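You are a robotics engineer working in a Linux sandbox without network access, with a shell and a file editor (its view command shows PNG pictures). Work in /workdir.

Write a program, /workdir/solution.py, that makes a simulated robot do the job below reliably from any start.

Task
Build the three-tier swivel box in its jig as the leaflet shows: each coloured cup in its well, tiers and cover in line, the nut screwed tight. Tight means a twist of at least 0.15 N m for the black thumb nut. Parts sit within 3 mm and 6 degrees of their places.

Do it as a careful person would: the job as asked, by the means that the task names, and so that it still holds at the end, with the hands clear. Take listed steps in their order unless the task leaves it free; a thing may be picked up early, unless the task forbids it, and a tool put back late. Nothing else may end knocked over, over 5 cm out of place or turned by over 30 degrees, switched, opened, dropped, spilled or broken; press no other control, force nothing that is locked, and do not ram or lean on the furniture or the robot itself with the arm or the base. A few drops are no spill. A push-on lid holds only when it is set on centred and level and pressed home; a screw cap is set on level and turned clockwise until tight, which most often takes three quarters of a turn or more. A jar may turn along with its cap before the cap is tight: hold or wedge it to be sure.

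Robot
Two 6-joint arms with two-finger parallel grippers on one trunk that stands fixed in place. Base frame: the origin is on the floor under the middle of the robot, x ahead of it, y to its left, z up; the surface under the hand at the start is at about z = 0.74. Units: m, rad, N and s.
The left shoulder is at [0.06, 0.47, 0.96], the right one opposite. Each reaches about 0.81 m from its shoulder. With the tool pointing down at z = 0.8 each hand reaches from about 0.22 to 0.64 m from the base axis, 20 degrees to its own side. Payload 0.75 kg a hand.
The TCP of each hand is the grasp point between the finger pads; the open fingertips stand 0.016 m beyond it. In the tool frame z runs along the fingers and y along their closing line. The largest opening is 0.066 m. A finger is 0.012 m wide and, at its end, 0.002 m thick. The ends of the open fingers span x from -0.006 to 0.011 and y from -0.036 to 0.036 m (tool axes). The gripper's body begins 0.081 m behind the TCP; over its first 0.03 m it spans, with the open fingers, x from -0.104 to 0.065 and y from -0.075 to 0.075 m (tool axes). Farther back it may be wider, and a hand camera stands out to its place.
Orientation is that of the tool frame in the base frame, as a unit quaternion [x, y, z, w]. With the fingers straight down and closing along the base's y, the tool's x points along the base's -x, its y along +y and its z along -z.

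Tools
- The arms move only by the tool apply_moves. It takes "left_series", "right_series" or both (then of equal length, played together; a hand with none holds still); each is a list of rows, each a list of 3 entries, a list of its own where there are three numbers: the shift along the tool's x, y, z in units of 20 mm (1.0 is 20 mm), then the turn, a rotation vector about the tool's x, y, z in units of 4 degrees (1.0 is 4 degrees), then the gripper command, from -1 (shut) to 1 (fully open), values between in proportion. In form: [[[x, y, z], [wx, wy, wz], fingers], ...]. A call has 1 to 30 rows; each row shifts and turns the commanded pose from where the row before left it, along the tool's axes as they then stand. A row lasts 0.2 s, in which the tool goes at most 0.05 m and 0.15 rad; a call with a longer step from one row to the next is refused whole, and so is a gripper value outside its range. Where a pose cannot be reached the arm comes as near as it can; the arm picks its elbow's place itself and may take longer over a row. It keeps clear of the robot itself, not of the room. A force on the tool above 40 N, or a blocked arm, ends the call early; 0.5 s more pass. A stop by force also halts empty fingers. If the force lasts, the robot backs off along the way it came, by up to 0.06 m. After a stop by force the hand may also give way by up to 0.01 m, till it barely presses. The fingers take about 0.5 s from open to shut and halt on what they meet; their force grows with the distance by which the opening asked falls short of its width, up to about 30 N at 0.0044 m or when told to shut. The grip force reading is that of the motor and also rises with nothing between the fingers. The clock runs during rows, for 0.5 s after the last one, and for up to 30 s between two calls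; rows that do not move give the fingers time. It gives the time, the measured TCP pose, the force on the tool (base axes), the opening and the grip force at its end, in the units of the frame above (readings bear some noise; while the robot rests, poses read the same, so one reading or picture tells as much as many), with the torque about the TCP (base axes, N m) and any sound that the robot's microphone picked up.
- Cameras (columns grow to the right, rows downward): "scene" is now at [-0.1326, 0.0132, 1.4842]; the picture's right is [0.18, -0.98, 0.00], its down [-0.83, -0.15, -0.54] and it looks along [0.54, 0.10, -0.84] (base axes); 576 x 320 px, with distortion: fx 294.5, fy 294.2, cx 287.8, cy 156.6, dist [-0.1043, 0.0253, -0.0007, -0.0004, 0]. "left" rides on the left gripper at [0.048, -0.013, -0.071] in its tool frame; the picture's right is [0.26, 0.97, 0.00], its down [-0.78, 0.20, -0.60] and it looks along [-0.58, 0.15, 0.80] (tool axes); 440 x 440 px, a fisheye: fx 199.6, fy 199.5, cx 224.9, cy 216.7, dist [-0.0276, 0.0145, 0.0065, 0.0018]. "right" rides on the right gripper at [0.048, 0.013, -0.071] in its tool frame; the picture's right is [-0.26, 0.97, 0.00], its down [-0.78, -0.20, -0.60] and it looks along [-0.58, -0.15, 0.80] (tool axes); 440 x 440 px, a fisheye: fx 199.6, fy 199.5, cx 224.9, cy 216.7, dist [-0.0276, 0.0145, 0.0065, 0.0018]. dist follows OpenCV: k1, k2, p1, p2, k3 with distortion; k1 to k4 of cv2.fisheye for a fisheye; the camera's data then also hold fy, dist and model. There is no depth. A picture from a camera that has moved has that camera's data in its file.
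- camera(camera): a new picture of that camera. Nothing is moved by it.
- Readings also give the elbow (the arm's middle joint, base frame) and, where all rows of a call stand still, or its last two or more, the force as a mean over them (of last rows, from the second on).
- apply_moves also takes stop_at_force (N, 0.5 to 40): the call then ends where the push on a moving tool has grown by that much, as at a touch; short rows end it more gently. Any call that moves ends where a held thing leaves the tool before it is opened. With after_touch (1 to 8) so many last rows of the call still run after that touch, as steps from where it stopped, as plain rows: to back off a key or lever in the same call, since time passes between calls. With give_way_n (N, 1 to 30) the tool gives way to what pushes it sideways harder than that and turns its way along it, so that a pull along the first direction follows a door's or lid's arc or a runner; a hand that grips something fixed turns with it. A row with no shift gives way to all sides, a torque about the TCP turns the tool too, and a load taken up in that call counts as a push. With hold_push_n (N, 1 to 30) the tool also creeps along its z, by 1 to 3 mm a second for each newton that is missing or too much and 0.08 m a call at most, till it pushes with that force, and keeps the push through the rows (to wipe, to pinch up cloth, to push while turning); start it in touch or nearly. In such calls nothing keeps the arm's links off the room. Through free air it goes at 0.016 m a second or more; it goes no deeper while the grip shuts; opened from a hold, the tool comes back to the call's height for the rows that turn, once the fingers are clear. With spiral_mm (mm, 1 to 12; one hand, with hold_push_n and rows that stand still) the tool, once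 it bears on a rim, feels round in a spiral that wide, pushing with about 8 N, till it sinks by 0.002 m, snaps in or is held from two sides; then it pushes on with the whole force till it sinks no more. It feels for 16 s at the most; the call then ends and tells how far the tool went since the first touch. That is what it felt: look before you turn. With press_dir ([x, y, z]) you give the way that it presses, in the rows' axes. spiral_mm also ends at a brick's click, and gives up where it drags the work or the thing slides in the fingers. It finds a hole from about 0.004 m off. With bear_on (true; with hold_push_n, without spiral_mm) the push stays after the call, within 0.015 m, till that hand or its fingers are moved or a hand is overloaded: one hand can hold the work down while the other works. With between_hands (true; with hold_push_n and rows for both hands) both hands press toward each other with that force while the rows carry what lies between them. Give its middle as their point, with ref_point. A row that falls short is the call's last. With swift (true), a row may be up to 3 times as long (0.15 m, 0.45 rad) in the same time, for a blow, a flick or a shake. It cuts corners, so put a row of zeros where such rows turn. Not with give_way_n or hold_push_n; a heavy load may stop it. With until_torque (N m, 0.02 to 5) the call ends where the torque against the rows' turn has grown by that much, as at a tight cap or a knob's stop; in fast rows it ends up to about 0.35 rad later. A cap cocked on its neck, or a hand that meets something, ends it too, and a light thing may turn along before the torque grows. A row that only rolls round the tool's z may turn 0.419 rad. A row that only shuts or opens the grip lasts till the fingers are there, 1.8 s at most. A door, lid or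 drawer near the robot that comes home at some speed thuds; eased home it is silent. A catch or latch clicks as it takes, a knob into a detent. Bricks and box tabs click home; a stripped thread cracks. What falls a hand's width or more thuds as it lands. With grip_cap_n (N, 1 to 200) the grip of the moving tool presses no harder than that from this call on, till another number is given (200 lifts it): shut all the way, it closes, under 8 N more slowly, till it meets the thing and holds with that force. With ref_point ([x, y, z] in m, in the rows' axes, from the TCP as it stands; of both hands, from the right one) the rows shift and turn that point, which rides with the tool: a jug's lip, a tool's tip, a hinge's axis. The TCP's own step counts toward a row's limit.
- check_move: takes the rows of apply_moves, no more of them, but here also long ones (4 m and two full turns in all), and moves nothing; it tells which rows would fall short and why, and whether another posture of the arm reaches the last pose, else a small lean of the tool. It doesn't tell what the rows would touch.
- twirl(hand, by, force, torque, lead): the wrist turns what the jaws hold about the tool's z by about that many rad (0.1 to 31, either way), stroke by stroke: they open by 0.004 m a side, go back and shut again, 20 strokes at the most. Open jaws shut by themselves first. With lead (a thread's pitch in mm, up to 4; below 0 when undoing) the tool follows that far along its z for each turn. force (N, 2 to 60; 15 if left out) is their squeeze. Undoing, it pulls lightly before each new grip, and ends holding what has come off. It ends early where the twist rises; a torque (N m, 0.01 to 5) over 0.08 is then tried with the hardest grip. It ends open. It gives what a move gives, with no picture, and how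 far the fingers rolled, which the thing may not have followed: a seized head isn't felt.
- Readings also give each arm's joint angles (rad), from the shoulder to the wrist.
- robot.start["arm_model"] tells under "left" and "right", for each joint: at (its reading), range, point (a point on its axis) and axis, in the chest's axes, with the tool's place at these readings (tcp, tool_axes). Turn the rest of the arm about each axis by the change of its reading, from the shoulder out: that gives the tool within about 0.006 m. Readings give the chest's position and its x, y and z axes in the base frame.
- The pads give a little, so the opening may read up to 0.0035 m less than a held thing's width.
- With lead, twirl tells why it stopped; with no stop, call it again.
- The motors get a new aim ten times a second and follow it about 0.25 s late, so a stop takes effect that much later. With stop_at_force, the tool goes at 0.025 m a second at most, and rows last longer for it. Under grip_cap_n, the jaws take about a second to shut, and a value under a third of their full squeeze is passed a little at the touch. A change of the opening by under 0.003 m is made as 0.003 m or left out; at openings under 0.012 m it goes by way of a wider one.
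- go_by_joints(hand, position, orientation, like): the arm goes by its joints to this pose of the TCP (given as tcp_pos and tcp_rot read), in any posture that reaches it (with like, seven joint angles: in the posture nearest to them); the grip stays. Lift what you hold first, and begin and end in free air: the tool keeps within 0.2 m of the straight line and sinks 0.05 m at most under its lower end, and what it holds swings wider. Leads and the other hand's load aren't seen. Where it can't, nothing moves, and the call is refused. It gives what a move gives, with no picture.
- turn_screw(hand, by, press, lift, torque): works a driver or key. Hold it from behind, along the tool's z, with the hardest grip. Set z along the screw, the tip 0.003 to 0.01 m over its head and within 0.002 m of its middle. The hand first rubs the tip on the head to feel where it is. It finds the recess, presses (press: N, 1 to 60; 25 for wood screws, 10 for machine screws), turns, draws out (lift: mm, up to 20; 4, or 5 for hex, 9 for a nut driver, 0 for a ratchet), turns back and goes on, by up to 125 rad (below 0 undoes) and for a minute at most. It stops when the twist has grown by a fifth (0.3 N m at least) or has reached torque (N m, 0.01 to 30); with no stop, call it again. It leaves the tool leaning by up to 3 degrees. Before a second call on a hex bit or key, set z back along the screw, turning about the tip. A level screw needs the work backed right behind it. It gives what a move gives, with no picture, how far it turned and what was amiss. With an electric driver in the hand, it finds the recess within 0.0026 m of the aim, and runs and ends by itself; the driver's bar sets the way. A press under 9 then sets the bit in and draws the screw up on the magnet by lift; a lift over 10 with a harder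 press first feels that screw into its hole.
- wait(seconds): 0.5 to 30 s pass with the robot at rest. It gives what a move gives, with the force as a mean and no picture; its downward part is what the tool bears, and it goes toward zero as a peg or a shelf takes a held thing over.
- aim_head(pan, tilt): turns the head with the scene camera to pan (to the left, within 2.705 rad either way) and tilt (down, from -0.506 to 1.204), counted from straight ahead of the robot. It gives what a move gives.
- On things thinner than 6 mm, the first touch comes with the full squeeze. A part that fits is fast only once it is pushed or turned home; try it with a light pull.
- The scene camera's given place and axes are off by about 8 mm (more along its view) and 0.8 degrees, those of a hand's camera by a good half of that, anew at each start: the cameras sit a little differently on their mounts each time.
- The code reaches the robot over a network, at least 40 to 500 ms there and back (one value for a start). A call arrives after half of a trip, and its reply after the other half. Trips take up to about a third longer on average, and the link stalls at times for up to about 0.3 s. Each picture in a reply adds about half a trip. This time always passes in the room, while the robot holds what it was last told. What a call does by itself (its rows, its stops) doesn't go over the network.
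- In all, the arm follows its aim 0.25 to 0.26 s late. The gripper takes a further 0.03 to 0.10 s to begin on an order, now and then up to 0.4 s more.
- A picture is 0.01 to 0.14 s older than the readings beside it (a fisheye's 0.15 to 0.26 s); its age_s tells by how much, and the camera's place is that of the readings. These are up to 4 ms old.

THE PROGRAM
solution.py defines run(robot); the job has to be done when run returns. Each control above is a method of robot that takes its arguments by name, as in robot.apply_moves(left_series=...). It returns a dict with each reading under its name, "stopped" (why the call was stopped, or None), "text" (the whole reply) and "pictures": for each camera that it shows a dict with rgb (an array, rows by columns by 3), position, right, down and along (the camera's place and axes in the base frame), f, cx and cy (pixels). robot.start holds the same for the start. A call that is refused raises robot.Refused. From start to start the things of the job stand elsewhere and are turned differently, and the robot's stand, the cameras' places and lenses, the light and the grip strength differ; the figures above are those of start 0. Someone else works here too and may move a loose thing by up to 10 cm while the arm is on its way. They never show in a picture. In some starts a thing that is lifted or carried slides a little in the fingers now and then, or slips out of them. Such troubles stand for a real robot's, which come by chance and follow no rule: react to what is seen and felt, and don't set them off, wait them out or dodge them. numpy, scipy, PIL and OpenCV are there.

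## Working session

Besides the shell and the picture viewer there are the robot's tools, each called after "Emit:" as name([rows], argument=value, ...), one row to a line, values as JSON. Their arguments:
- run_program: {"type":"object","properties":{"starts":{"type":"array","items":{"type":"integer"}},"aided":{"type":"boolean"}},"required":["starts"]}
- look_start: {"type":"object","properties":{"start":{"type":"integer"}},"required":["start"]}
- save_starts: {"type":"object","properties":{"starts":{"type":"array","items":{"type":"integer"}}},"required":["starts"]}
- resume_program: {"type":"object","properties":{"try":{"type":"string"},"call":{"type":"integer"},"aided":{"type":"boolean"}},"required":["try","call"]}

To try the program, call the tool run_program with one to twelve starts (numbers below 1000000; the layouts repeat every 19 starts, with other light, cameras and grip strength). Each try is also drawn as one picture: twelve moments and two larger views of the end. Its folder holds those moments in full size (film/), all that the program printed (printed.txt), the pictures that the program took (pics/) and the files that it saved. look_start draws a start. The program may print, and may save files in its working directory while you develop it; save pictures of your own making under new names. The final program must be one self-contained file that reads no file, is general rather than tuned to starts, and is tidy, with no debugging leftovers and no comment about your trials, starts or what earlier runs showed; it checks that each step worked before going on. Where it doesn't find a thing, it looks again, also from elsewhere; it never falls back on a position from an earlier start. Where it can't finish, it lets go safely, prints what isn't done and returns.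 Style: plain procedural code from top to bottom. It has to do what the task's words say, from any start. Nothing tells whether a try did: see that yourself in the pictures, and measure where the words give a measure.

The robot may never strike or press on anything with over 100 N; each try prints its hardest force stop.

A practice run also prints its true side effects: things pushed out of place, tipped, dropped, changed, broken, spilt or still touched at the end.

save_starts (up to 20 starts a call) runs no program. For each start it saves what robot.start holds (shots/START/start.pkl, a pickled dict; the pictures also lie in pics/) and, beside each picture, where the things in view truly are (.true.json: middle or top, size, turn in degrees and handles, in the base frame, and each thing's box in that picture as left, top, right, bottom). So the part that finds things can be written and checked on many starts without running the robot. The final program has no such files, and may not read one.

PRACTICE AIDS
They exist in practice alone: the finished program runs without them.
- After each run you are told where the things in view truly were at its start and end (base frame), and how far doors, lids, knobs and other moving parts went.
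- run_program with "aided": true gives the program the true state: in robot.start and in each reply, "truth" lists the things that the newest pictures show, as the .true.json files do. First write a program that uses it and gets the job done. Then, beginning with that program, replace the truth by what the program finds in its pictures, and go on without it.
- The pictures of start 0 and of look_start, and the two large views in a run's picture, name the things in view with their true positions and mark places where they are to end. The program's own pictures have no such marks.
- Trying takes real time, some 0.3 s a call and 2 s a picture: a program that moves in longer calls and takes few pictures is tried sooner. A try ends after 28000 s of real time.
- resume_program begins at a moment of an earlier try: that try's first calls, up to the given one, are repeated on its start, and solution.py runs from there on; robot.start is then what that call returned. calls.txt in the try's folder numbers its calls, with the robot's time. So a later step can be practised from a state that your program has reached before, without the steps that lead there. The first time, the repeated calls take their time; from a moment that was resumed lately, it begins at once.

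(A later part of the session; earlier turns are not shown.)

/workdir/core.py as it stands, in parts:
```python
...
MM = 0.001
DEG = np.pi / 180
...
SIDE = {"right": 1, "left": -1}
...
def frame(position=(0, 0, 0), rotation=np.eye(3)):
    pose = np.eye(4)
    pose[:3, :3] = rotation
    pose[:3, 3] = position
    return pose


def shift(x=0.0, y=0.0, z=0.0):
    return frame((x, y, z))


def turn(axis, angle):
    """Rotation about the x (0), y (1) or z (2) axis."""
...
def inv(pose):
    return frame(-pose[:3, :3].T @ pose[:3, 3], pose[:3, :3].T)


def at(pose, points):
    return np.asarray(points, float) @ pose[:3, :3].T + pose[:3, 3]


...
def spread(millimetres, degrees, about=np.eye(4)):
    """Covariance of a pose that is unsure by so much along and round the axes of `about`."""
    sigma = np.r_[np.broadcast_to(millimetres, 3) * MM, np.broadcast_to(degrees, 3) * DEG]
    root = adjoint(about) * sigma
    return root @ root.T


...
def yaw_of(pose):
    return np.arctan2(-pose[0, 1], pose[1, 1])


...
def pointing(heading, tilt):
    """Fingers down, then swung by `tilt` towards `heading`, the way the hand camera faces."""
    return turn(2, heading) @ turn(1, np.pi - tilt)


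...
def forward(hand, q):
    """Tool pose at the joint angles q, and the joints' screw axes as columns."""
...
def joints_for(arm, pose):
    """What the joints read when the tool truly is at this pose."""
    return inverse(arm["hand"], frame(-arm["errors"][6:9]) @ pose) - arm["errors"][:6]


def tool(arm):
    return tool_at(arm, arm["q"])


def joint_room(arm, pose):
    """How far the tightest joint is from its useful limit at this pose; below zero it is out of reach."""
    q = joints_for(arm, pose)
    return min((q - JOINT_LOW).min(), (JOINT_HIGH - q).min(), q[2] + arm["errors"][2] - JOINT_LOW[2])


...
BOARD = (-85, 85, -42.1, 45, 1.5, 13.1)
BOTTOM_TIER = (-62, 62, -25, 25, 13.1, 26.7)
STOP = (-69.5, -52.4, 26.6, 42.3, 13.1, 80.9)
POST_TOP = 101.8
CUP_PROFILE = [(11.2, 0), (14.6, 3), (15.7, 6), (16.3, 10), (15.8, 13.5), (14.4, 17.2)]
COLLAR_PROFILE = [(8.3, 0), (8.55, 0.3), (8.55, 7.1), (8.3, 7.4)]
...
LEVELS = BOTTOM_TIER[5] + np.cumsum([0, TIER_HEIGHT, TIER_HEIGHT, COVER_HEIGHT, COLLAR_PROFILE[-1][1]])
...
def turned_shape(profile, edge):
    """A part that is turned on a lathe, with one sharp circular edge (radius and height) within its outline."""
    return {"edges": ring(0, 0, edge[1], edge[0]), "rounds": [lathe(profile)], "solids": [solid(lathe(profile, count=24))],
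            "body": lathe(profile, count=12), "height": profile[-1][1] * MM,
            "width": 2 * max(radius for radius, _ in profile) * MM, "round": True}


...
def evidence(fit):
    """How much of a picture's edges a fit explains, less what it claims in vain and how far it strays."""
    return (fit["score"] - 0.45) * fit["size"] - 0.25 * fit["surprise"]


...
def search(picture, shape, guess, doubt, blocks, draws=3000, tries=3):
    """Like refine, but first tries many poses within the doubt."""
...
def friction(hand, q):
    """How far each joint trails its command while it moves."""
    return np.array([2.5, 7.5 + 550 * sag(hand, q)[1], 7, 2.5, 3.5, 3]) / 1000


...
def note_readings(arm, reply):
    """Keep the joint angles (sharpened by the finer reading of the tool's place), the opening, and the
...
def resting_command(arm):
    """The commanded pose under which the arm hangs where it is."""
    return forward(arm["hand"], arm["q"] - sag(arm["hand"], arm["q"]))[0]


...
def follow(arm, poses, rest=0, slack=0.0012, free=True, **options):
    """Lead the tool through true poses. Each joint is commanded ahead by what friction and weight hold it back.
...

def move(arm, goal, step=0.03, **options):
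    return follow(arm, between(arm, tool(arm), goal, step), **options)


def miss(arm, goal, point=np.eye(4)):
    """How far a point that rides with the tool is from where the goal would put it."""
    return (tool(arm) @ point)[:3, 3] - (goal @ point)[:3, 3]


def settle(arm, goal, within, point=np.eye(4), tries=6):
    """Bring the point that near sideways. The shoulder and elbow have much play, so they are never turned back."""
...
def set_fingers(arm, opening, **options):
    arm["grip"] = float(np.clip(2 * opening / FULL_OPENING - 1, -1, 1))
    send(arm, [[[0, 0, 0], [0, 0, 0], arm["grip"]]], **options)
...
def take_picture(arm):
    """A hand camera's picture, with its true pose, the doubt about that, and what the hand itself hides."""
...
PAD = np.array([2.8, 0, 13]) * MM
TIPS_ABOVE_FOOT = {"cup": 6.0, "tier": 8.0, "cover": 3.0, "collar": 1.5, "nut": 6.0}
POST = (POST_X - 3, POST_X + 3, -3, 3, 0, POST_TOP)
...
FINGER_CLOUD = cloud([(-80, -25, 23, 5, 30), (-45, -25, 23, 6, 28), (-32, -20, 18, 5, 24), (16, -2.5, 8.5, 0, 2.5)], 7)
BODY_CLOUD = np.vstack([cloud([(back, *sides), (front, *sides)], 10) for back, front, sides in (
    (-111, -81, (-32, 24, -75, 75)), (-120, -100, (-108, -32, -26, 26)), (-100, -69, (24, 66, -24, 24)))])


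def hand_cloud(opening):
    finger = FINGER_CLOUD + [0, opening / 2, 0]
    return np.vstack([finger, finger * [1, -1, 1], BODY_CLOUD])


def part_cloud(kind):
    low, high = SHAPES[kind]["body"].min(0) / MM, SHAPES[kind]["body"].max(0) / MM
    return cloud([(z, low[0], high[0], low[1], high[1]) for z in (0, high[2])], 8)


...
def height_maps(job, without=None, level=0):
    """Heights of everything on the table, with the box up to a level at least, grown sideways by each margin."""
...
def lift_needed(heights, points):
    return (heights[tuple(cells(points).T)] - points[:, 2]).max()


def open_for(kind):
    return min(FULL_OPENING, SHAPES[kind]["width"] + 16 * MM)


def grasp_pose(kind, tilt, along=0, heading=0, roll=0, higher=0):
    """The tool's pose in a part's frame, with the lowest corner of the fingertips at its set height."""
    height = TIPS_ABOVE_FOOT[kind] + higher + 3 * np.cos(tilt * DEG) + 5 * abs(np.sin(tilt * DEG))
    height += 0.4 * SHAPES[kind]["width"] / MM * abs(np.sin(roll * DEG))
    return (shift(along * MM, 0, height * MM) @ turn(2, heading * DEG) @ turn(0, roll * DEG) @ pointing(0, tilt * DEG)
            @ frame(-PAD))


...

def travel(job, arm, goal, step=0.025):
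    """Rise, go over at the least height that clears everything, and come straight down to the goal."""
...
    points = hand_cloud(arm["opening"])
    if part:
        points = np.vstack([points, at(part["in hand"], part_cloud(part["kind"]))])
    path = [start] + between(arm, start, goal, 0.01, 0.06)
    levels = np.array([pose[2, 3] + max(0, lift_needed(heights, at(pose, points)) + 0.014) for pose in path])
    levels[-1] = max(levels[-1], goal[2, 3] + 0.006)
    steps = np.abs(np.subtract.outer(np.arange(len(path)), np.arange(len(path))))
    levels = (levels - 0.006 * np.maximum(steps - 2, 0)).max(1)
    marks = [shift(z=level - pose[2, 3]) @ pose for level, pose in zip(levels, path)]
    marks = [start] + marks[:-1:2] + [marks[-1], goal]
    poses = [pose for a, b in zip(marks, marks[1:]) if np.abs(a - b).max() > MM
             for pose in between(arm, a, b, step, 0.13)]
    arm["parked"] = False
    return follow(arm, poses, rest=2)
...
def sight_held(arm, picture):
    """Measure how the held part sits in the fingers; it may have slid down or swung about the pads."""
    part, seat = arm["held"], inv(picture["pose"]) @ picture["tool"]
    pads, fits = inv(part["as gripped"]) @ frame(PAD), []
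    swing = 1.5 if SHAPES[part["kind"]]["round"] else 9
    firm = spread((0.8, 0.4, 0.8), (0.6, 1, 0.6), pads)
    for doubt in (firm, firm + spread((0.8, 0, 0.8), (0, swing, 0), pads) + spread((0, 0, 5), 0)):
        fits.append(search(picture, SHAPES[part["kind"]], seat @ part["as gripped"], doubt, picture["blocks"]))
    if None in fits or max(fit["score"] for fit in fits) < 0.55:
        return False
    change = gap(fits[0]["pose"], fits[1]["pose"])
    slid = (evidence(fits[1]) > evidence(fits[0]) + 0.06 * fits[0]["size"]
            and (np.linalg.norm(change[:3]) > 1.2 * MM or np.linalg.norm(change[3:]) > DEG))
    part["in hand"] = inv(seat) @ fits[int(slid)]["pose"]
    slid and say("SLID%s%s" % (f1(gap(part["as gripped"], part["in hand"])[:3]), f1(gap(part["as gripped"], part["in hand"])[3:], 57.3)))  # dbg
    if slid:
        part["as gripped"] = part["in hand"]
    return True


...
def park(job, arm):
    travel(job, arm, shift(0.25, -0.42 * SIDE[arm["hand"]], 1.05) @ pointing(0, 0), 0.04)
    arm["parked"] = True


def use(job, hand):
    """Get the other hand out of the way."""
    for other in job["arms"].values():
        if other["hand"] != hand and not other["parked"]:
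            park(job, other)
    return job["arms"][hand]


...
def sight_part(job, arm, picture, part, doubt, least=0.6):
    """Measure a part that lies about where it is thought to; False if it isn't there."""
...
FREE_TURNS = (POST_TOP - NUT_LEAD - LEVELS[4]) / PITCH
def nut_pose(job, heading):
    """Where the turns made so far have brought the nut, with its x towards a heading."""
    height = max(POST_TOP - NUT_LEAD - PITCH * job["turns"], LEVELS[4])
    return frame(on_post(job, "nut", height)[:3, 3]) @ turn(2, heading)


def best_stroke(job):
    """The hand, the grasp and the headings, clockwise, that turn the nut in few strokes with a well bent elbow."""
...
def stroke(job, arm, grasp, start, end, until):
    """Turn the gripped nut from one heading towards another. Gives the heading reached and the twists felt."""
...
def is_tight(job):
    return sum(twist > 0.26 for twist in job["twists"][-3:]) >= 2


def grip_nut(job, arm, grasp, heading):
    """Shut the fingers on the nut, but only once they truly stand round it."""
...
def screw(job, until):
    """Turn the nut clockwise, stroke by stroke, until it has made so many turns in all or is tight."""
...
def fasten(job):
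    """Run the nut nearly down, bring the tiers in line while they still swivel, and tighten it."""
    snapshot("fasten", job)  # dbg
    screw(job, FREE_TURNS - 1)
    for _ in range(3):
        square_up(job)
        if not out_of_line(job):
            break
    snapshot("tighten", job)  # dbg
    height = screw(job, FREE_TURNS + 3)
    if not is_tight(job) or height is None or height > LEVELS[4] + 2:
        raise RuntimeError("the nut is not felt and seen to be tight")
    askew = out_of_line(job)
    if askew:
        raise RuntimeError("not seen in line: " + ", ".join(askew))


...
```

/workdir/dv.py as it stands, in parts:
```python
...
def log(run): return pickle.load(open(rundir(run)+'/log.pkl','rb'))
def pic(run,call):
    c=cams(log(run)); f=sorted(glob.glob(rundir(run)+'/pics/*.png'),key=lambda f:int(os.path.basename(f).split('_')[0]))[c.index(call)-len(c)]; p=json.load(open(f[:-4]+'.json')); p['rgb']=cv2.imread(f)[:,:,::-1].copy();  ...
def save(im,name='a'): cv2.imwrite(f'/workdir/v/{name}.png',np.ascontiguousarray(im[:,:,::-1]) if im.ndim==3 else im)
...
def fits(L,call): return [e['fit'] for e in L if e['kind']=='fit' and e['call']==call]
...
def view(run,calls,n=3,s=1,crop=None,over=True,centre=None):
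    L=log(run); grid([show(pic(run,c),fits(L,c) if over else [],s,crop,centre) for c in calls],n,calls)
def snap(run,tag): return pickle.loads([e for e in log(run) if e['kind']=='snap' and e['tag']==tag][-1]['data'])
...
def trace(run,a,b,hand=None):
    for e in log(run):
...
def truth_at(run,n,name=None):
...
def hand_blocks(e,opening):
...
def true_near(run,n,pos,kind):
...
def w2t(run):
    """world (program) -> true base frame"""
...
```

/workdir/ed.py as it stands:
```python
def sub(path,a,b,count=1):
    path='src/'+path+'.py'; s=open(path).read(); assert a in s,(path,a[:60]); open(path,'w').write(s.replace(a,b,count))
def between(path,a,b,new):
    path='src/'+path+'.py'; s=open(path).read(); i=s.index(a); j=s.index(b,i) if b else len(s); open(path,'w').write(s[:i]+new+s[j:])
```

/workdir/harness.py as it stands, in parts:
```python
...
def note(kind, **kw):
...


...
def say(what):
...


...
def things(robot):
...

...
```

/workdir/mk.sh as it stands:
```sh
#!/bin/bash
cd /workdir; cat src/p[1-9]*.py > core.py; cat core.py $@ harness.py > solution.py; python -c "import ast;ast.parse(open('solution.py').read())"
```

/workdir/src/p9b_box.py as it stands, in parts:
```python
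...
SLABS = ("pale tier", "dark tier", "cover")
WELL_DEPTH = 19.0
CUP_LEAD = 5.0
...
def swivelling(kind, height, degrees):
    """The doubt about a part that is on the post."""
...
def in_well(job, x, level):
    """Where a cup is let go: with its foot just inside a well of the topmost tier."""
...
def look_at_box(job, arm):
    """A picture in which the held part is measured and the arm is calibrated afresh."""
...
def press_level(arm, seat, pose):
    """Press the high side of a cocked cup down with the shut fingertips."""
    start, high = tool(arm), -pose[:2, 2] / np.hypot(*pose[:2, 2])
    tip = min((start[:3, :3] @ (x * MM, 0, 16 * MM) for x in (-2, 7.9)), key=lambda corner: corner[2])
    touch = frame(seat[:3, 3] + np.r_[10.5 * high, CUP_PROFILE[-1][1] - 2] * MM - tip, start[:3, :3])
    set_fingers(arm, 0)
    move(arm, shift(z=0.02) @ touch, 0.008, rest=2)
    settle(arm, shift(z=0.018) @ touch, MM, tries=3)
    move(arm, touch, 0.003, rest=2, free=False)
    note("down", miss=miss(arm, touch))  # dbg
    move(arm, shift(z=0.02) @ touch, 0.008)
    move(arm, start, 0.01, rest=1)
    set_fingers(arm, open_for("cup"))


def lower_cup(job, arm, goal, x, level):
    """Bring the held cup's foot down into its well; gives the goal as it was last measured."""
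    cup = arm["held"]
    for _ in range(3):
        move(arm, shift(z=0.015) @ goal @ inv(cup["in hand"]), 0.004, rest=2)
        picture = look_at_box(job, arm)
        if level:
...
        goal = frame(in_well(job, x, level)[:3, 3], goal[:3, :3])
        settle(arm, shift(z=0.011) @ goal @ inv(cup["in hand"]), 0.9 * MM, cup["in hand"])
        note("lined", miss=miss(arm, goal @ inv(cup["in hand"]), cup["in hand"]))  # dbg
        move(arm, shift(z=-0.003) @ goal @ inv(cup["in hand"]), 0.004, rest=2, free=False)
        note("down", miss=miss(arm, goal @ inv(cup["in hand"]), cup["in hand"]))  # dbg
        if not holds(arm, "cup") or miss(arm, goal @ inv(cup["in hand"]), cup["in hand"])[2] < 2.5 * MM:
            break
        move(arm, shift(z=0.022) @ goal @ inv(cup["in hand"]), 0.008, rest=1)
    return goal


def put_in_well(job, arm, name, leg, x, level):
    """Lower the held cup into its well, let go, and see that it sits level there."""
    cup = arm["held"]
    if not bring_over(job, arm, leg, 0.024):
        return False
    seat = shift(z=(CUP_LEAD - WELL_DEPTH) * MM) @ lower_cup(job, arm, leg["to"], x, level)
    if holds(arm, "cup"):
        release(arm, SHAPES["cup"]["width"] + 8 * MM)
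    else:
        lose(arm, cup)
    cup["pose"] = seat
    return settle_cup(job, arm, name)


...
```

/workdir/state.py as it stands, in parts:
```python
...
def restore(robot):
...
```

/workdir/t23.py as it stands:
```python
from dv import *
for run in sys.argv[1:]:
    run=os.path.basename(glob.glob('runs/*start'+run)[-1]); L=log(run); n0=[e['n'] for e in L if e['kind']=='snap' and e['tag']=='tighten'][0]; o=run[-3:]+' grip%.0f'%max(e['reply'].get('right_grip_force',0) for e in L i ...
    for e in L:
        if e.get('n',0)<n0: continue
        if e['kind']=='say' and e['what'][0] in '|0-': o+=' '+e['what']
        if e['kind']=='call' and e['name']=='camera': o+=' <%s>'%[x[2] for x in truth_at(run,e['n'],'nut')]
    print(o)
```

```bash
cd /workdir && python t23.py 259 252 249 265 257 258 256 264; python - <<'E'
from dv import *
trace('022_start251',257,271,'right')
run='022_start251'
for n in (266,268,270,273): print(n,truth_at(run,n,'cover'))
for e in log(run):
    if e['kind']=='say' and 266<=e['n']<=273: print(e)
view(run,[268,270,273],3)
E
```

```text
259 grip34 <[-100.0]> <[-100.0]> | 5.6 <[-100.0]> 0.02 -0.03 -0.01 0.10 0.00 | 5.8 <[160.0]> -0.03 0.01 -0.04 0.03 0.16 | 6.1 <[67.0]> 0.24 0.11 0.07 0.25 0.19 | 6.4 <[48.0]> 0.14 0.17 0.18 0.21 0.11 | 6.7 <[43.0]> 0.25 0.18 0.08 0.15 0.02 | 6.9 <[42.0]> 0.19 0.20 0.21 | 7.2 <[41.0]> 0.25 0.24 0.02 0.12 0.09 | 7.4 <[39.0]> 0.20 0.31 0.01 0.05 0.09 | 7.7 <[38.0]> 0.17 0.14 0.06 0.00 0.12 | 8.0 <[37.0]> 0.14 0.17 -0.02 0.08 0.23 | 8.3 <[36.0]> 0.14 0.05 0.04 0.05 0.17 | 8.6 <[35.0]> 0.10 0.10 0.09 | 8.8 <[35.0]> 0.14 0.03 0.06 | 9.0 <[34.0]> 0.08 0.02 0.02 0.06 0.22 | 9.3 <[33.0]> 0.02 -0.03 0.01 0.13 0.27 <[32.0]>
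252 grip25 <[11.0]> <[11.0]> | 5.5 <[11.0]> 0.06 0.05 0.03 0.03 0.06 -0.01 0.05 0.07 0.11 | 6.0 <[-167.0]> 0.16 0.22 0.11 0.14 0.16 0.17 0.27 0.17 0.17 | 6.5 <[152.0]> 0.11 0.10 0.16 0.17 0.16 0.18 0.19 0.09 0.05 | 7.0 <[149.0]> 0.10 0.15 0.14 0.21 0.19 0.15 0.18 0.06 0.14 | 7.5 <[147.0]> 0.19 0.15 0.18 0.19 0.18 0.12 0.10 0.13 0.16 | 8.0 <[144.0]> 0.19 0.18 0.28 0.15 0.13 0.05 0.08 0.15 0.21 | 8.5 <[142.0]> 0.20 0.26 0.20 0.09 0.12 0.10 0.14 0.17 0.26 | 9.0 <[140.0]> 0.30 0.20 0.19 0.07 0.07 0.14 0.18 0.19 0.21 <[138.0]>
249 grip34 <[85.0]> <[85.0]> | 5.5 <[85.0]> <[85.0]> 0.02 -0.00 0.05 0.06 0.05 0.03 | 5.8 <[-19.0]> 0.07 0.06 0.09 0.03 0.17 0.11 | 6.1 <[-114.0]> 0.33 0.20 0.05 0.08 0.16 0.11 | 6.4 <[-139.0]> 0.11 0.04 0.04 0.19 0.26 0.16 | 6.7 <[-141.0]> 0.07 0.06 0.15 0.18 0.26 0.23 | 7.0 <[-143.0]> 0.23 0.12 0.09 0.01 | 7.3 <[-143.0]> 0.11 0.12 0.09 0.20 0.29 0.24 | 7.6 <[-145.0]> 0.13 0.12 0.11 0.24 0.27 0.32 <[-147.0]> <[-147.0]>
265 grip34 <[139.0]> <[139.0]> | 5.6 <[139.0]> <[139.0]> <[139.0]> 0.07 0.12 0.05 0.10 0.03 0.08 0.11 0.15 0.20 0.25 0.27 0.23 | 6.2 <[-69.0]> 0.30 <[-72.0]> <[-72.0]>
257 grip34 <[14.0]> <[14.0]> | 5.6 <[14.0]> <[14.0]> 0.10 0.04 0.09 0.07 0.07 0.04 0.05 0.13 0.16 0.29 0.20 0.27 <[166.0]> <[166.0]>
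258 grip34 <[-150.0]> <[-150.0]> | 5.6 <[-150.0]> -0.02 -0.01 0.03 0.01 -0.02 0.01 -0.03 | 5.9 <[81.0]> 0.14 0.13 0.20 0.25 0.30 0.15 0.27 <[5.0]> <[5.0]>
256 grip31 <[112.0]> <[112.0]> | 5.6 <[112.0]> 0.00 0.00 0.04 0.06 0.15 0.08 | 5.8 <[6.0]> -0.02 0.06 0.15 0.24 0.29 0.38 <[-82.0]> <[-82.0]>
264 grip34 <[145.0]> <[145.0]> | 5.6 <[145.0]> 0.09 0.07 0.05 0.02 -0.02 0.06 0.08 0.08 0.08 0.22 0.31 0.19 | 6.2 <[-75.0]> 0.29 <[-75.0]> <[-75.0]>
257 apply r 1 t508.5 [377.5, -9.5, 757.0] q [0.96, 0.97, 1.03, 0.02, 1.12, 1.0] span 0.554 F [-2, -3, 4] M [-0.2, 0.28, -0.03] w 0.066 
258 apply r 6 t510.6 [378.0, -7.4, 799.2] q [0.96, 0.9, 1.01, 0.02, 1.2, 1.0] span 0.557 F [1, -1, -8] M [0.31, -0.26, 0.06] w 0.066 
259 apply r 1 t511.6 [378.4, -7.2, 800.1] q [0.96, 0.9, 1.0, 0.02, 1.2, 1.0] span 0.557 F [1, 0, -8] M [0.27, -0.27, 0.02] w 0.066 
260 apply r 14 t515.3 [314.7, -8.7, 801.1] q [1.34, 0.74, 1.57, -1.08, 0.92, 2.1] span 0.469 F [-2, -7, 4] M [0.07, 0.17, 0.06] w 0.066 
261 camera
262 apply r 5 t517.8 [315.2, -11.1, 770.4] q [1.34, 0.82, 1.55, -1.12, 0.9, 2.17] span 0.472 F [-3, -12, 6] M [-0.23, -0.14, -0.3] w 0.066 
263 camera
264 apply r 5 t520.3 [314.6, -10.8, 755.5] q [1.34, 0.85, 1.54, -1.13, 0.89, 2.2] span 0.474 F [-4, -12, 7] M [-0.24, -0.14, -0.3] w 0.066 
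265 camera
266 apply r 1 t522.8 [314.5, -9.8, 755.6] q [1.34, 0.85, 1.54, -1.13, 0.89, 2.2] span 0.474 F [-4, -11, 6] M [-0.17, -0.06, -0.29] w 0.0493 
267 apply r 5 t524.6 [314.4, -9.9, 773.9] q [1.34, 0.81, 1.55, -1.1, 0.91, 2.15] span 0.473 F [4, 12, -11] M [0.29, 0.15, 0.33] w 0.0493 
268 camera
269 apply r 26 t528.8 [466.0, 11.0, 855.1] q [0.88, 0.67, 1.49, -0.3, 0.15, 0.39] span 0.483 F [-10, -12, 4] M [-0.39, 0.14, -0.07] w 0.0493 
270 camera
271 apply r 30 t536.5 [455.1, 45.6, 811.7] q [1.05, 0.88, 1.25, -1.02, 0.52, 1.44] span 0.524 F [6, 19, -8] M [-0.22, -0.07, -0.39] w 0.0493 
266 [('vel cover', [0.378, -0.012, 0.747], 180.0, 0)]
268 [('vel cover', [0.377, -0.012, 0.765], 180.0, 0)]
270 [('vel cover', [0.507, 0.05, 0.836], -133.0, 2)]
273 [('vel cover', [0.508, 0.034, 0.818], -132.0, 20)]
{'what': 'SLID[-0.9,-0.2,18.4][0.8,21.1,-0.1]', 'kind': 'say', 'n': 273}
```

View /workdir/v/a.png

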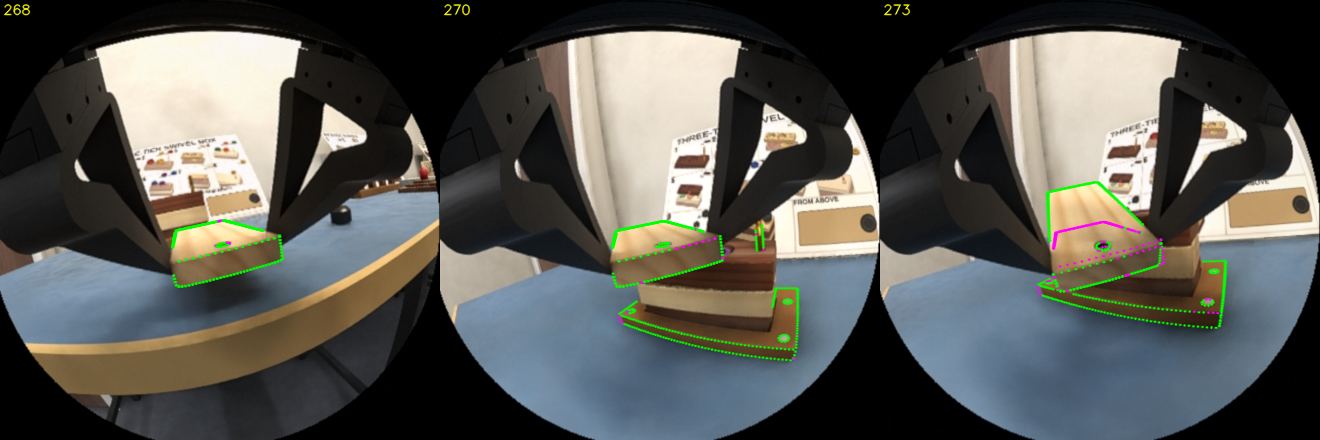

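```bash
cd /workdir && python resume.py 022_start265 tighten -1 && cat > x1.py <<'E'


def run(robot):
    job = restore(robot)
    hand, grasp, start, end = best_stroke(job)
    arm, nut = use(job, hand), job["parts"]["nut"]
    yaw = lambda: (take_picture(arm), [t["yaw"] for t in things(robot) if "nut" in t["name"]])[1][0]
    set_fingers(arm, open_for("nut"))
    travel(job, arm, shift(z=0.02) @ nut_pose(job, start) @ grasp)
    look_at_box(job, arm)
    move(arm, nut_pose(job, start) @ grasp, 0.005, rest=2)
    grip_nut(job, arm, grasp, start)
    h = stroke(job, arm, grasp, start, start - 120 * DEG, 99)
    set_fingers(arm, open_for("nut"))
    follow(arm, [nut_pose(job, back) @ grasp for back in np.arange(start, h, -0.12)[::-1]], rest=2)
    print("free", arm["twist"])
    grip_nut(job, arm, grasp, start)
    o = ""
    for d in list(range(6, 160, 6)) + list(range(150, 30, -8)):
        follow(arm, [nut_pose(job, start - d * DEG) @ grasp], rest=2, free=False)
        o += " %d:%.0f/%.2f/%.1f" % (d, yaw(), arm["twist"], arm["opening"] * 1000)
    print(o)
    set_fingers(arm, open_for("nut"))
    r = robot.twirl(hand=hand, by=3.0, force=30, torque=0.15, lead=1.0)
    print([l for l in r["text"].split("\n") if l.split(":")[0] not in r and "truth" not in l][:4], r["stopped"], yaw())
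    r = robot.twirl(hand=hand, by=3.0, force=30, torque=0.25, lead=1.0)
    print([l for l in r["text"].split("\n") if l.split(":")[0] not in r and "truth" not in l][:4], r["stopped"], yaw())
E
./mk.sh state.py x1.py
```

```text
resume at 464
```

Emit:
resume_program(try="022_start265", call=464, aided=true)

```text
start 265: the program ran to its end; ended at 1056 s after 109 calls; force stops 0; side effects: none; picture: runs/023_start265/film.png
truly, at the start (base frame, m): pale tier middle [0.483, -0.011, 0.751], turned -90.0 degrees; dark tier middle [0.546, -0.325, 0.751], turned -92.0 degrees; swivel cover middle [0.318, -0.294, 0.746], turned 171.0 degrees; little lacquered cup middle [0.317, -0.088, 0.748], turned 171.0 degrees; little lacquered cup middle [0.254, 0.029, 0.748], turned -100.0 degrees; little lacquered cup middle [0.425, 0.319, 0.748], turned -124.0 degrees; little lacquered cup middle [0.307, 0.21, 0.748], turned 29.0 degrees; little lacquered cup middle [0.233, -0.046, 0.748], turned -126.0 degrees; little lacquered cup middle [0.4, 0.154, 0.748], turned -16.0 degrees; brass collar middle [0.392, -0.187, 0.744], turned 153.0 degrees; black thumb nut middle [0.33, 0.145, 0.752], turned -58.0 degrees; bottom tier middle [0.4, -0.02, 0.793], turned -90.0 degrees; leaflet middle [0.63, 0.006, 0.873], turned -88.0 degrees
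truly, at the end (base frame, m): pale tier middle [0.4, -0.02, 0.778], turned -90.0 degrees; dark tier middle [0.4, -0.02, 0.801], turned -90.0 degrees; swivel cover middle [0.4, -0.02, 0.819], turned -90.0 degrees; little lacquered cup middle [0.401, 0.018, 0.756], turned 173.0 degrees; little lacquered cup middle [0.401, -0.028, 0.756], turned 147.0 degrees; little lacquered cup middle [0.401, 0.017, 0.779], turned -111.0 degrees; little lacquered cup middle [0.4, -0.029, 0.779], turned 51.0 degrees; little lacquered cup middle [0.4, 0.017, 0.802], turned 119.0 degrees; little lacquered cup middle [0.4, -0.029, 0.802], turned -37.0 degrees; brass collar middle [0.4, -0.069, 0.829], turned 109.0 degrees; black thumb nut middle [0.4, -0.07, 0.845], turned -73.0 degrees; bottom tier middle [0.4, -0.02, 0.793], turned -90.0 degrees; leaflet middle [0.63, 0.006, 0.873], turned -88.0 degrees; grooved post middle [0.45, -0.512, 0.797], turned -90.0 degrees; door lever middle [0.665, 0.611, 1.021], turned to -0.0 degrees (shut 0.0, open 40.0)
truly, parts that move: door lever turns from 0 (shut) to 40 (open) degrees: -0 at the start, -0 to -0 on the way, -0 at the end
free -0.04434941712465129
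 6:14/0.07/25.6 12:8/0.04/25.6 18:2/0.08/25.6 24:-4/0.13/25.6 30:-9/0.09/25.6 36:-15/0.16/25.6 42:-21/0.09/25.6 48:-26/0.14/25.6 54:-32/0.11/25.6 60:-37/0.20/25.6 66:-42/0.21/25.6 72:-47/0.19/25.6 78:-52/0.31/25.6 84:-57/0.28/25.6 90:-62/0.27/25.8 96:-66/0.38/25.8 102:-70/0.38/25.8 108:-71/0.26/26.0 114:-71/0.20/25.8 120:-71/0.24/25.6 126:-72/0.41/25.6 132:-72/0.26/25.8 138:-72/0.14/25.6 144:-72/0.34/25.6 150:-73/0.47/25.8 156:-74/0.25/26.0 150:-72/-0.25/25.8 142:-72/-0.24/25.6 134:-70/-0.30/25.6 126:-62/-0.28/25.6 118:-54/-0.24/25.6 110:-46/-0.22/25.6 102:-37/-0.12/25.6 94:-29/-0.06/25.6 86:-21/-0.06/25.6 78:-13/-0.05/25.6 70:-5/-0.05/25.6 62:3/-0.05/25.6 54:11/-0.11/25.6 46:19/0.01/25.6 38:27/-0.02/25.6
!! 570 the twist at the wrist rose to the torque asked for []
[] the twist at the wrist rose to the torque asked for -73.0
[] None -73.0
calls 573 t 1055.7 cpu 4
```

```bash
cd /workdir && cat > t26.py <<'E'
from dv import *
# error of the held cup's place relative to the jig, in heading frame, for several ways of measuring
import copy
def shape(dr): 
    return turned_shape([(r+dr,z) for r,z in CUP_PROFILE],(10.8,17.2))
SH={0:shape(0),1:shape(0.2),2:shape(0.4)}
R=[]
for run in sorted(glob.glob('runs/022*')):
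    run=run[5:]; L=log(run); jig=snap(run,'surveyed')['jig']; W=w2t(run)
    for i,e in enumerate(L):
        if e['kind']=='call' and 't' in e['reply']: last=e['reply']
        if e['kind']=='lined' and L[i+2]['kind']=='down':
            F=[x for x in L[:i] if x['kind']=='fit']; call=F[-1]['call']; F=[x for x in F if x['call']==call]
            c=[x for x in F if x['what']=='cup']; j=[x for x in F if x['what']=='jig']
            if not c or not j or not j[0]['fit']: continue
            p=pic(run,call); rel=jig@inv(j[0]['fit']['pose'])
            t=true_near(run,call,(W@rel@c[0]['guess'])[:3,3],'cup'); 
            if t is None: continue
            H=turn(2,-yaw_of(W@c[0]['tool']))
            err=lambda pose: at(H,at(W@rel@pose,(0,0,0.0083))-t['centre'])*1000
            blocks=hand_blocks(c[0],last[p['name']+'_gripper_width'])
            seat=inv(c[0]['cam'])@c[0]['tool']; pads=inv(c[0]['guess'])@seat@frame(PAD)
            firm=spread((0.8,0.4,0.8),(0.6,1,0.6),pads)
            row=[np.arcsin(-(H@W@c[0]['tool'])[2,0])/DEG,*err(c[0]['guess'])]
            for k in SH:
                f=search(p,SH[k],c[0]['guess'],firm,blocks,500); row+=[*err(f['pose']),f['score']]
            R.append(row)
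R=np.array(R); np.save('t26.npy',R); print(len(R)); print('mean',R.mean(0).round(2)); print('std ',R.std(0).round(2)); print('max ',np.abs(R).max(0).round(2))
E
python t26.py
```

```text
77
mean [17.77 -0.22  0.02 -0.48 -0.58 -0.08  0.03  0.78 -0.31 -0.04 -0.27  0.78 -0.16 -0.03 -0.48  0.77]
std  [16.56  1.13  0.93  1.2   1.11  0.45  0.98  0.07  1.1   0.42  0.93  0.06  1.02  0.41  0.81  0.06]
max  [45.23  2.85  2.2   2.77  2.99  1.36  2.43  0.87  2.61  1.27  2.18  0.87  2.97  1.18  2.68  0.87]
```

```bash
cd /workdir && python - <<'E'
from ed import *
sub('p2_shapes','CUP_PROFILE = [(11.2, 0), (14.6, 3), (15.7, 6), (16.3, 10), (15.8, 13.5), (14.4, 17.2)]','CUP_PROFILE = [(11.5, 0), (14.9, 3), (16, 6), (16.6, 10), (16.1, 13.5), (14.6, 17.2)]')
sub('p7_plan','(-111, -81, (-32, 24, -75, 75))','(-111, -81, (-32, 24, -75, 75)), (-80, -70, (-25, 23, -40, 40))')
sub('p7_plan','''(-120, -100, (-108, -32, -26, 26)), (-100''','''(-120, -100, (-108, -32, -26, 26)),
    (-100''')
sub('p7_plan','"cup": 6.0','"cup": 7.5')
sub('p8_look','''    slid = (evidence(fits[1]) > evidence(fits[0]) + 0.06 * fits[0]["size"]
''','''    rise = (inv(fits[0]["pose"]) @ fits[1]["pose"] @ pads - pads)[2, 3]
    slid = (evidence(fits[1]) > evidence(fits[0]) + 0.06 * fits[0]["size"] and (rise < 0 or swing > 2)
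''')
sub('p9c_nut','''    return sum(twist > 0.26 for twist in job["twists"][-3:]) >= 2
''','''    """The fingers ride over the knurls of a tight nut, so the twist is felt in peaks; 0.05 N m of it is friction."""
    peaks = sum(twist > 0.2 for twist in job["twists"])
    return peaks >= (4 if job["turns"] < FREE_TURNS + 1 else 2)
''')
sub('p9d_task','''    height = screw(job, FREE_TURNS + 3)''','''    job["twists"] = []
    height = screw(job, FREE_TURNS + 3)''')
between('p9b_box','def lower_cup(','def put_in_well(','''def lower_cup(job, arm, goal, x, level):
    """Bring the held cup's foot as far into its well as the fingertips allow; gives its seat there."""
    cup = arm["held"]
    move(arm, shift(z=0.015) @ goal @ inv(cup["in hand"]), 0.004, rest=2)
    picture = look_at_box(job, arm)
    if level:
        sight_part(job, arm, picture, job["parts"][SLABS[level - 1]], swivelling("tier", 0.2, 2))
    mouth = frame(in_well(job, x, level)[:3, 3], goal[:3, :3]) @ shift(z=CUP_LEAD * MM)
    lead = np.clip(at(inv(cup["in hand"]), FINGERTIP)[:, 2].min() - 1.5 * MM, 3 * MM, 7 * MM)
    goal = shift(z=-lead) @ mouth @ inv(cup["in hand"])
    settle(arm, shift(z=0.011) @ goal, 0.9 * MM, cup["in hand"])
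    note("lined", miss=miss(arm, goal, cup["in hand"]))  # dbg
    for push in (1, 4):
        if miss(arm, goal, cup["in hand"])[2] > 2 * MM:
            move(arm, shift(z=-push * MM) @ goal, 0.004, rest=2, free=False)
            note("down", miss=miss(arm, goal, cup["in hand"]))  # dbg
    return shift(z=-WELL_DEPTH * MM) @ mouth


''')
sub('p9b_box','seat = shift(z=(CUP_LEAD - WELL_DEPTH) * MM) @ lower_cup(job, arm, leg["to"], x, level)','seat = lower_cup(job, arm, leg["to"], x, level)')
sub('p9b_box','tip = min((start[:3, :3] @ (x * MM, 0, 16 * MM) for x in (-2, 7.9)), key=lambda corner: corner[2])','tip = min(FINGERTIP @ start[:3, :3].T, key=lambda corner: corner[2])')
sub('p7_plan','TIPS_ABOVE_FOOT =','FINGERTIP = np.array([(-2, 0, 16), (7.9, 0, 16)]) * MM\nTIPS_ABOVE_FOOT =')
between('p7_plan','def travel(',None,'''def raised(heights, points, path):
    """The path, lifted smoothly so that the points, which ride with the tool, clear everything."""
    levels = np.array([pose[2, 3] + max(0, lift_needed(heights, at(pose, points)) + 0.014) for pose in path])
    steps = np.abs(np.subtract.outer(np.arange(len(path)), np.arange(len(path))))
    levels = (levels - 0.006 * np.maximum(steps - 2, 0)).max(1)
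    return [shift(z=level - pose[2, 3]) @ pose for level, pose in zip(levels, path)]


def bent(arm, pose, most):
    """The pose, turned further down where the wrist would otherwise be straight, which the arm can't follow."""
    q = joints_for(arm, pose)
    lack = 0.45 - 0.5 * (q[4] * np.sin(q[3])) ** 2 - q[4] * np.cos(q[3])
    pivot = frame(pose[:3, 3]) @ turn(2, q[0] * SIDE[arm["hand"]])
    return pivot @ turn(1, np.clip(lack, 0, most)) @ inv(pivot) @ pose


def route(job, arm, goal, step):
    """Poses that rise, go over at the least height that clears everything, and come straight down to the goal."""
    heights, start, part = height_maps(job, arm["held"])[0], tool(arm), arm["held"]
    points = hand_cloud(arm["opening"])
    if part:
        points = np.vstack([points, at(part["in hand"], part_cloud(part["kind"]))])
    path = raised(heights, points, [start] + between(arm, start, shift(z=0.006) @ goal, 0.01, 0.06))
    path = [bent(arm, pose, 0.06 * min(index, len(path) - 1 - index)) for index, pose in enumerate(path)]
    path = raised(heights, points, path)
    marks = [start] + path[:-1:2] + [path[-1], goal]
    return [pose for a, b in zip(marks, marks[1:]) if np.abs(a - b).max() > MM for pose in between(arm, a, b, step, 0.13)]


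def parking_pose(arm):
    return shift(0.25, -0.42 * SIDE[arm["hand"]], 1.05) @ pointing(0, 0)


def travel(job, arm, goal, step=0.025):
    """Go to a pose by a clear route. If the arm ends far off, it starts afresh from its parking pose."""
    arm["parked"] = False
    for _ in range(2):
        stopped = follow(arm, route(job, arm, goal, step), rest=2)
        if stopped or np.linalg.norm(miss(arm, goal)) < 0.04:
            return stopped
        say("ASTRAY")  # dbg
        go_by_joints(arm, joints_for(arm, parking_pose(arm)))
    raise RuntimeError(f"the {arm['hand']} arm does not get where it should")


''')
sub('p8_look','travel(job, arm, shift(0.25, -0.42 * SIDE[arm["hand"]], 1.05) @ pointing(0, 0), 0.04)','travel(job, arm, parking_pose(arm), 0.04)')
sub('p4_move','def move(arm, goal','''def go_by_joints(arm, q):
    pose = forward(arm["hand"], q)[0]
    note_readings(arm, arm["robot"].go_by_joints(
        hand=arm["hand"], position=list(pose[:3, 3]), orientation=list(Rotation.from_matrix(pose[:3, :3]).as_quat()),
        like=list(np.insert(q, 2, 0))))
    arm["command"] = resting_command(arm)


def move(arm, goal''')
E
./mk.sh; cat > t18.py <<'E'
from dv import *
def boxdist(P,box):
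    lo=np.array(box[::2])*MM; hi=np.array(box[1::2])*MM
    d=np.maximum(lo-P,P-hi); return (np.linalg.norm(d.clip(0),axis=1)+d.max(1).clip(None,0)).min()
def show_best(job,poses,pts,level):
    R=[]
    for tag,T in poses:
        for hand,arm in job['arms'].items():
            room=min(joint_room(arm,T),joint_room(arm,shift(z=.03)@T))
            if room<0.02: continue
            P=at(inv(job['jig'])@T,pts); B=[BOARD,BOTTOM_TIER[:5]+(LEVELS[level],),STOP,POST]
            d=[boxdist(P,b) for b in B]+[P[len(FINGER_CLOUD)*2:,2].min()]
            R.append((round(float(min(d)*1000),1),hand[0],tag,round(float(room),2),int(np.argmin(d))))
    return sorted(R)[::-1][:3]
if __name__=='__main__':
  for run in ('020_start236','022_start255'):
    job=snap(run,'surveyed'); part=job['parts']['collar']; print(at(inv(job['jig']),part['pose'][:3,3])); p=frame(part['pose'][:3,3])
    for roll in (0,-12,12,-24,24):
        print('pinch',roll,show_best(job,[((h,t),p@grasp_pose('collar',t,0,h,roll)) for h in range(-180,180,5) for t in range(-60,66,6)],hand_cloud(0.026),0))
    for roll in (0,-15,15,-30,30,-45,45):
        print('poke',roll,show_best(job,[((h,t),p@shift(z=0.005)@turn(2,h*DEG)@turn(0,roll*DEG)@pointing(0,t*DEG)@shift(-.003,0,-.016)) for h in range(-180,180,10) for t in range(-60,66,10)],hand_cloud(0),0))
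E
python t18.py
```

```text
[-0.035   0.071  -0.0001]
pinch 0 [(0.7, 'r', (55, 36), 0.03, 0), (-0.2, 'r', (50, 36), 0.04, 2), (-1.1, 'r', (65, 42), 0.04, 1)]
pinch -12 [(0.4, 'r', (-155, -36), 0.08, 2), (-0.9, 'r', (-150, -36), 0.08, 3), (-1.3, 'r', (-160, -36), 0.07, 2)]
pinch 12 [(0.6, 'r', (25, 36), 0.07, 2), (-0.3, 'r', (40, 36), 0.05, 3), (-0.4, 'r', (35, 36), 0.06, 3)]
pinch -24 [(0.1, 'r', (-135, -42), 0.06, 3), (0.1, 'r', (-165, -30), 0.08, 3), (-0.0, 'r', (-165, -36), 0.06, 0)]
pinch 24 [(5.3, 'r', (15, 30), 0.06, 2), (1.4, 'r', (10, 30), 0.07, 3), (-0.2, 'r', (20, 36), 0.1, 1)]
poke 0 [(2.3, 'r', (30, 40), 0.07, 2), (0.8, 'r', (40, 40), 0.09, 3), (0.6, 'r', (60, 40), 0.06, 3)]
poke -15 [(0.4, 'r', (-150, -40), 0.03, 3), (-0.2, 'r', (-160, -30), 0.04, 3), (-0.8, 'r', (-130, -40), 0.05, 3)]
poke 15 [(-1.2, 'r', (-100, -40), 0.07, 3), (-1.2, 'r', (-110, -30), 0.04, 3), (-1.7, 'r', (50, 40), 0.04, 1)]
poke -30 [(4.5, 'r', (100, 20), 0.05, 3), (0.8, 'r', (90, 20), 0.04, 3), (0.0, 'r', (90, 30), 0.1, 3)]
poke 30 [(5.0, 'r', (0, 20), 0.04, 3), (0.1, 'r', (10, 30), 0.1, 3), (-0.1, 'r', (-90, -20), 0.06, 3)]
poke -45 [(1.1, 'l', (40, -20), 0.03, 2), (0.3, 'r', (160, 0), 0.05, 3), (-0.1, 'l', (30, -10), 0.05, 2)]
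poke 45 [(1.6, 'r', (-20, 0), 0.04, 3), (-0.0, 'r', (-10, 10), 0.07, 3), (-1.8, 'r', (0, 20), 0.09, 0)]
[-0.0346  0.0718 -0.0001]
pinch 0 [(0.4, 'r', (55, 36), 0.03, 3), (-0.0, 'r', (50, 36), 0.05, 3), (-1.0, 'r', (-120, -36), 0.03, 1)]
pinch -12 [(1.0, 'r', (-155, -36), 0.08, 3), (-0.3, 'r', (-130, -36), 0.03, 3), (-0.4, 'r', (-150, -36), 0.08, 3)]
pinch 12 [(0.9, 'r', (25, 36), 0.07, 2), (-0.5, 'r', (35, 36), 0.06, 3), (-1.0, 'r', (40, 36), 0.05, 3)]
pinch -24 [(0.2, 'r', (-135, -42), 0.07, 3), (0.1, 'r', (-170, -24), 0.03, 3), (-0.0, 'r', (-165, -36), 0.06, 0)]
pinch 24 [(5.7, 'r', (15, 30), 0.07, 2), (2.2, 'r', (10, 30), 0.08, 3), (1.1, 'r', (5, 24), 0.02, 2)]
poke 0 [(2.7, 'r', (30, 40), 0.08, 2), (1.1, 'r', (-110, -40), 0.02, 3), (0.3, 'r', (50, 40), 0.09, 3)]
poke -15 [(0.1, 'r', (-150, -40), 0.02, 3), (0.0, 'r', (-160, -30), 0.04, 3), (-0.6, 'r', (-160, -40), 0.07, 3)]
poke 15 [(7.7, 'r', (20, 30), 0.02, 3), (-0.6, 'r', (-110, -30), 0.04, 3), (-1.0, 'r', (-100, -30), 0.02, 3)]
poke -30 [(4.2, 'r', (100, 20), 0.06, 3), (1.5, 'r', (90, 20), 0.05, 3), (-0.3, 'r', (90, 30), 0.11, 3)]
poke 30 [(5.7, 'r', (0, 20), 0.04, 3), (0.9, 'r', (10, 30), 0.1, 3), (-0.2, 'r', (-70, -20), 0.05, 3)]
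poke -45 [(1.4, 'l', (40, -20), 0.03, 2), (0.9, 'r', (160, 0), 0.06, 1), (0.5, 'l', (30, -10), 0.05, 2)]
poke 45 [(1.3, 'r', (-20, 0), 0.04, 3), (-0.3, 'r', (-10, 10), 0.07, 3), (-1.7, 'r', (-30, 0), 0.1, 1)]
```

```bash
cd /workdir && python - <<'E'
import cv2,glob,numpy as np
from dv import *
print(sorted(os.listdir('runs/022_start255/film')))
im=cv2.imread('runs/022_start255/film/'+sorted(os.listdir('runs/022_start255/film'))[4]); print(im.shape)
a=cv2.imread('shots/8/pics/000_scene.png') if os.path.exists('shots/8/pics/000_scene.png') else None
print(os.listdir('shots/8'),os.listdir('shots/8/pics'))
E
```

```text
['00_0s.png', '01_27s.png', '02_53s.png', '03_102s.png', '04_127s.png', '05_167s.png', '06_216s.png', '07_273s.png', '08_338s.png', '09_420s.png', '10_521s.png', '11_639s.png']
(400, 640, 3)
['start.pkl', 'pics'] ['000_scene.png', '000_left.json', '000_left.png', '000_scene.json', '000_scene.true.json', '000_right.true.json', '000_right.png', '000_left.true.json', '000_right.json']
```

View /workdir/runs/022_start255/film.png

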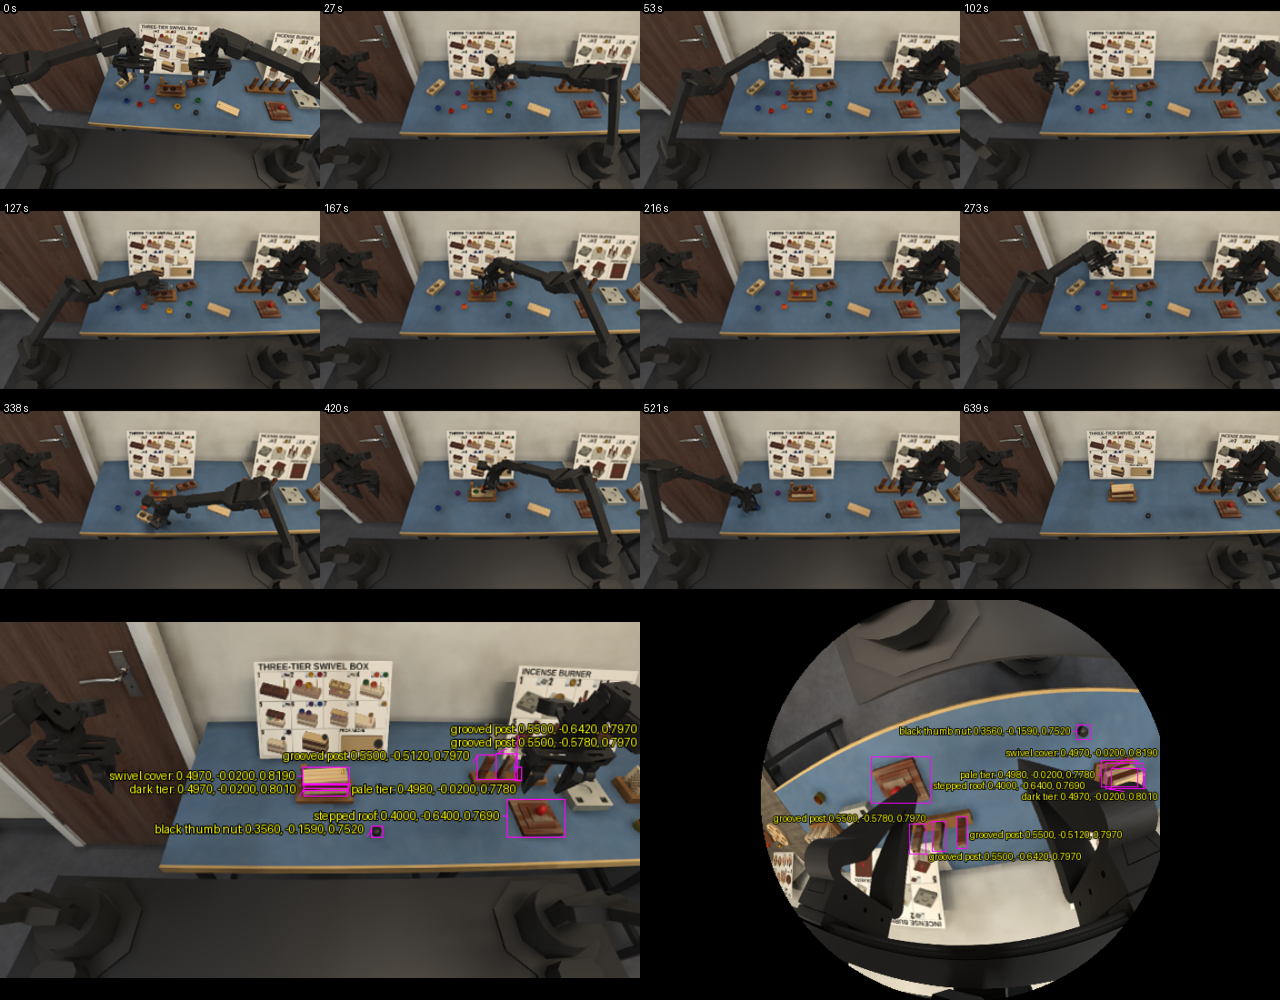

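```bash
cd /workdir && python resume.py 022_start255 surveyed -1 && cat > x1.py <<'E'


def run(robot):
    job = restore(robot)
    L, R = job["arms"]["left"], job["arms"]["right"]
    park(job, L)
    set_fingers(R, 0.03)
    for k, h in enumerate((0, 90, 180)):
        travel(job, R, shift(0.36, -0.12, 0.90) @ pointing(h * DEG, 0))
        travel(job, L, shift(0.32, 0.06, 1.02) @ pointing(-75 * DEG, 40 * DEG))
        p = take_picture(L)
        note("photo", cam=p["pose"], other=tool(R), call=p["call"])
    travel(job, L, parking_pose(L))
    go_by_joints(R, joints_for(R, parking_pose(R)))
    print(miss(R, parking_pose(R)))
    travel(job, R, shift(0.36, -0.12, 0.90) @ pointing(0, 0)); print(miss(R, shift(0.36, -0.12, 0.90)))
E
./mk.sh state.py x1.py
```

```text
resume at 38
```

Emit:
resume_program(try="022_start255", call=38, aided=true)

```text
start 255: the program ran to its end; ended at 117 s after 14 calls; force stops 0; side effects: none; picture: runs/024_start255/film.png
truly, at the start (base frame, m): pale tier middle [0.564, 0.27, 0.751], turned -32.0 degrees; dark tier middle [0.573, -0.174, 0.751], turned 108.0 degrees; swivel cover middle [0.396, -0.34, 0.746], turned 64.0 degrees; little lacquered cup middle [0.389, 0.155, 0.748], turned 15.0 degrees; little lacquered cup middle [0.388, -0.057, 0.748], turned 6.0 degrees; little lacquered cup middle [0.441, -0.177, 0.748], turned -91.0 degrees; little lacquered cup middle [0.418, 0.084, 0.748], turned -173.0 degrees; little lacquered cup middle [0.408, 0.232, 0.748], turned -87.0 degrees; little lacquered cup middle [0.519, 0.129, 0.748], turned 106.0 degrees; black thumb nut middle [0.356, -0.159, 0.752], turned -3.0 degrees; bottom tier middle [0.5, -0.02, 0.793], turned -90.0 degrees
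truly, at the end (base frame, m): pale tier middle [0.564, 0.27, 0.751], turned -32.0 degrees; dark tier middle [0.573, -0.174, 0.751], turned 108.0 degrees; swivel cover middle [0.396, -0.34, 0.746], turned 64.0 degrees; little lacquered cup middle [0.389, 0.155, 0.748], turned 15.0 degrees; little lacquered cup middle [0.388, -0.057, 0.748], turned 6.0 degrees; little lacquered cup middle [0.441, -0.177, 0.748], turned -91.0 degrees; little lacquered cup middle [0.418, 0.084, 0.748], turned -173.0 degrees; little lacquered cup middle [0.408, 0.232, 0.748], turned -87.0 degrees; little lacquered cup middle [0.519, 0.129, 0.748], turned 106.0 degrees; brass collar middle [0.571, 0.015, 0.744], turned -113.0 degrees; black thumb nut middle [0.356, -0.159, 0.752], turned -3.0 degrees; bottom tier middle [0.5, -0.02, 0.793], turned -90.0 degrees; leaflet middle [0.743, -0.017, 0.873], turned -90.0 degrees; grooved post middle [0.55, -0.512, 0.797], turned -90.0 degrees
truly, parts that move: door lever turns from 0 (shut) to 40 (open) degrees: -0 at the start, -0 to -0 on the way, -0 at the end
[ 0.00257027  0.00074161 -0.00287211]
[-0.00244503 -0.00149509 -0.00446308]
calls 52 t 117.2 cpu 1
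```

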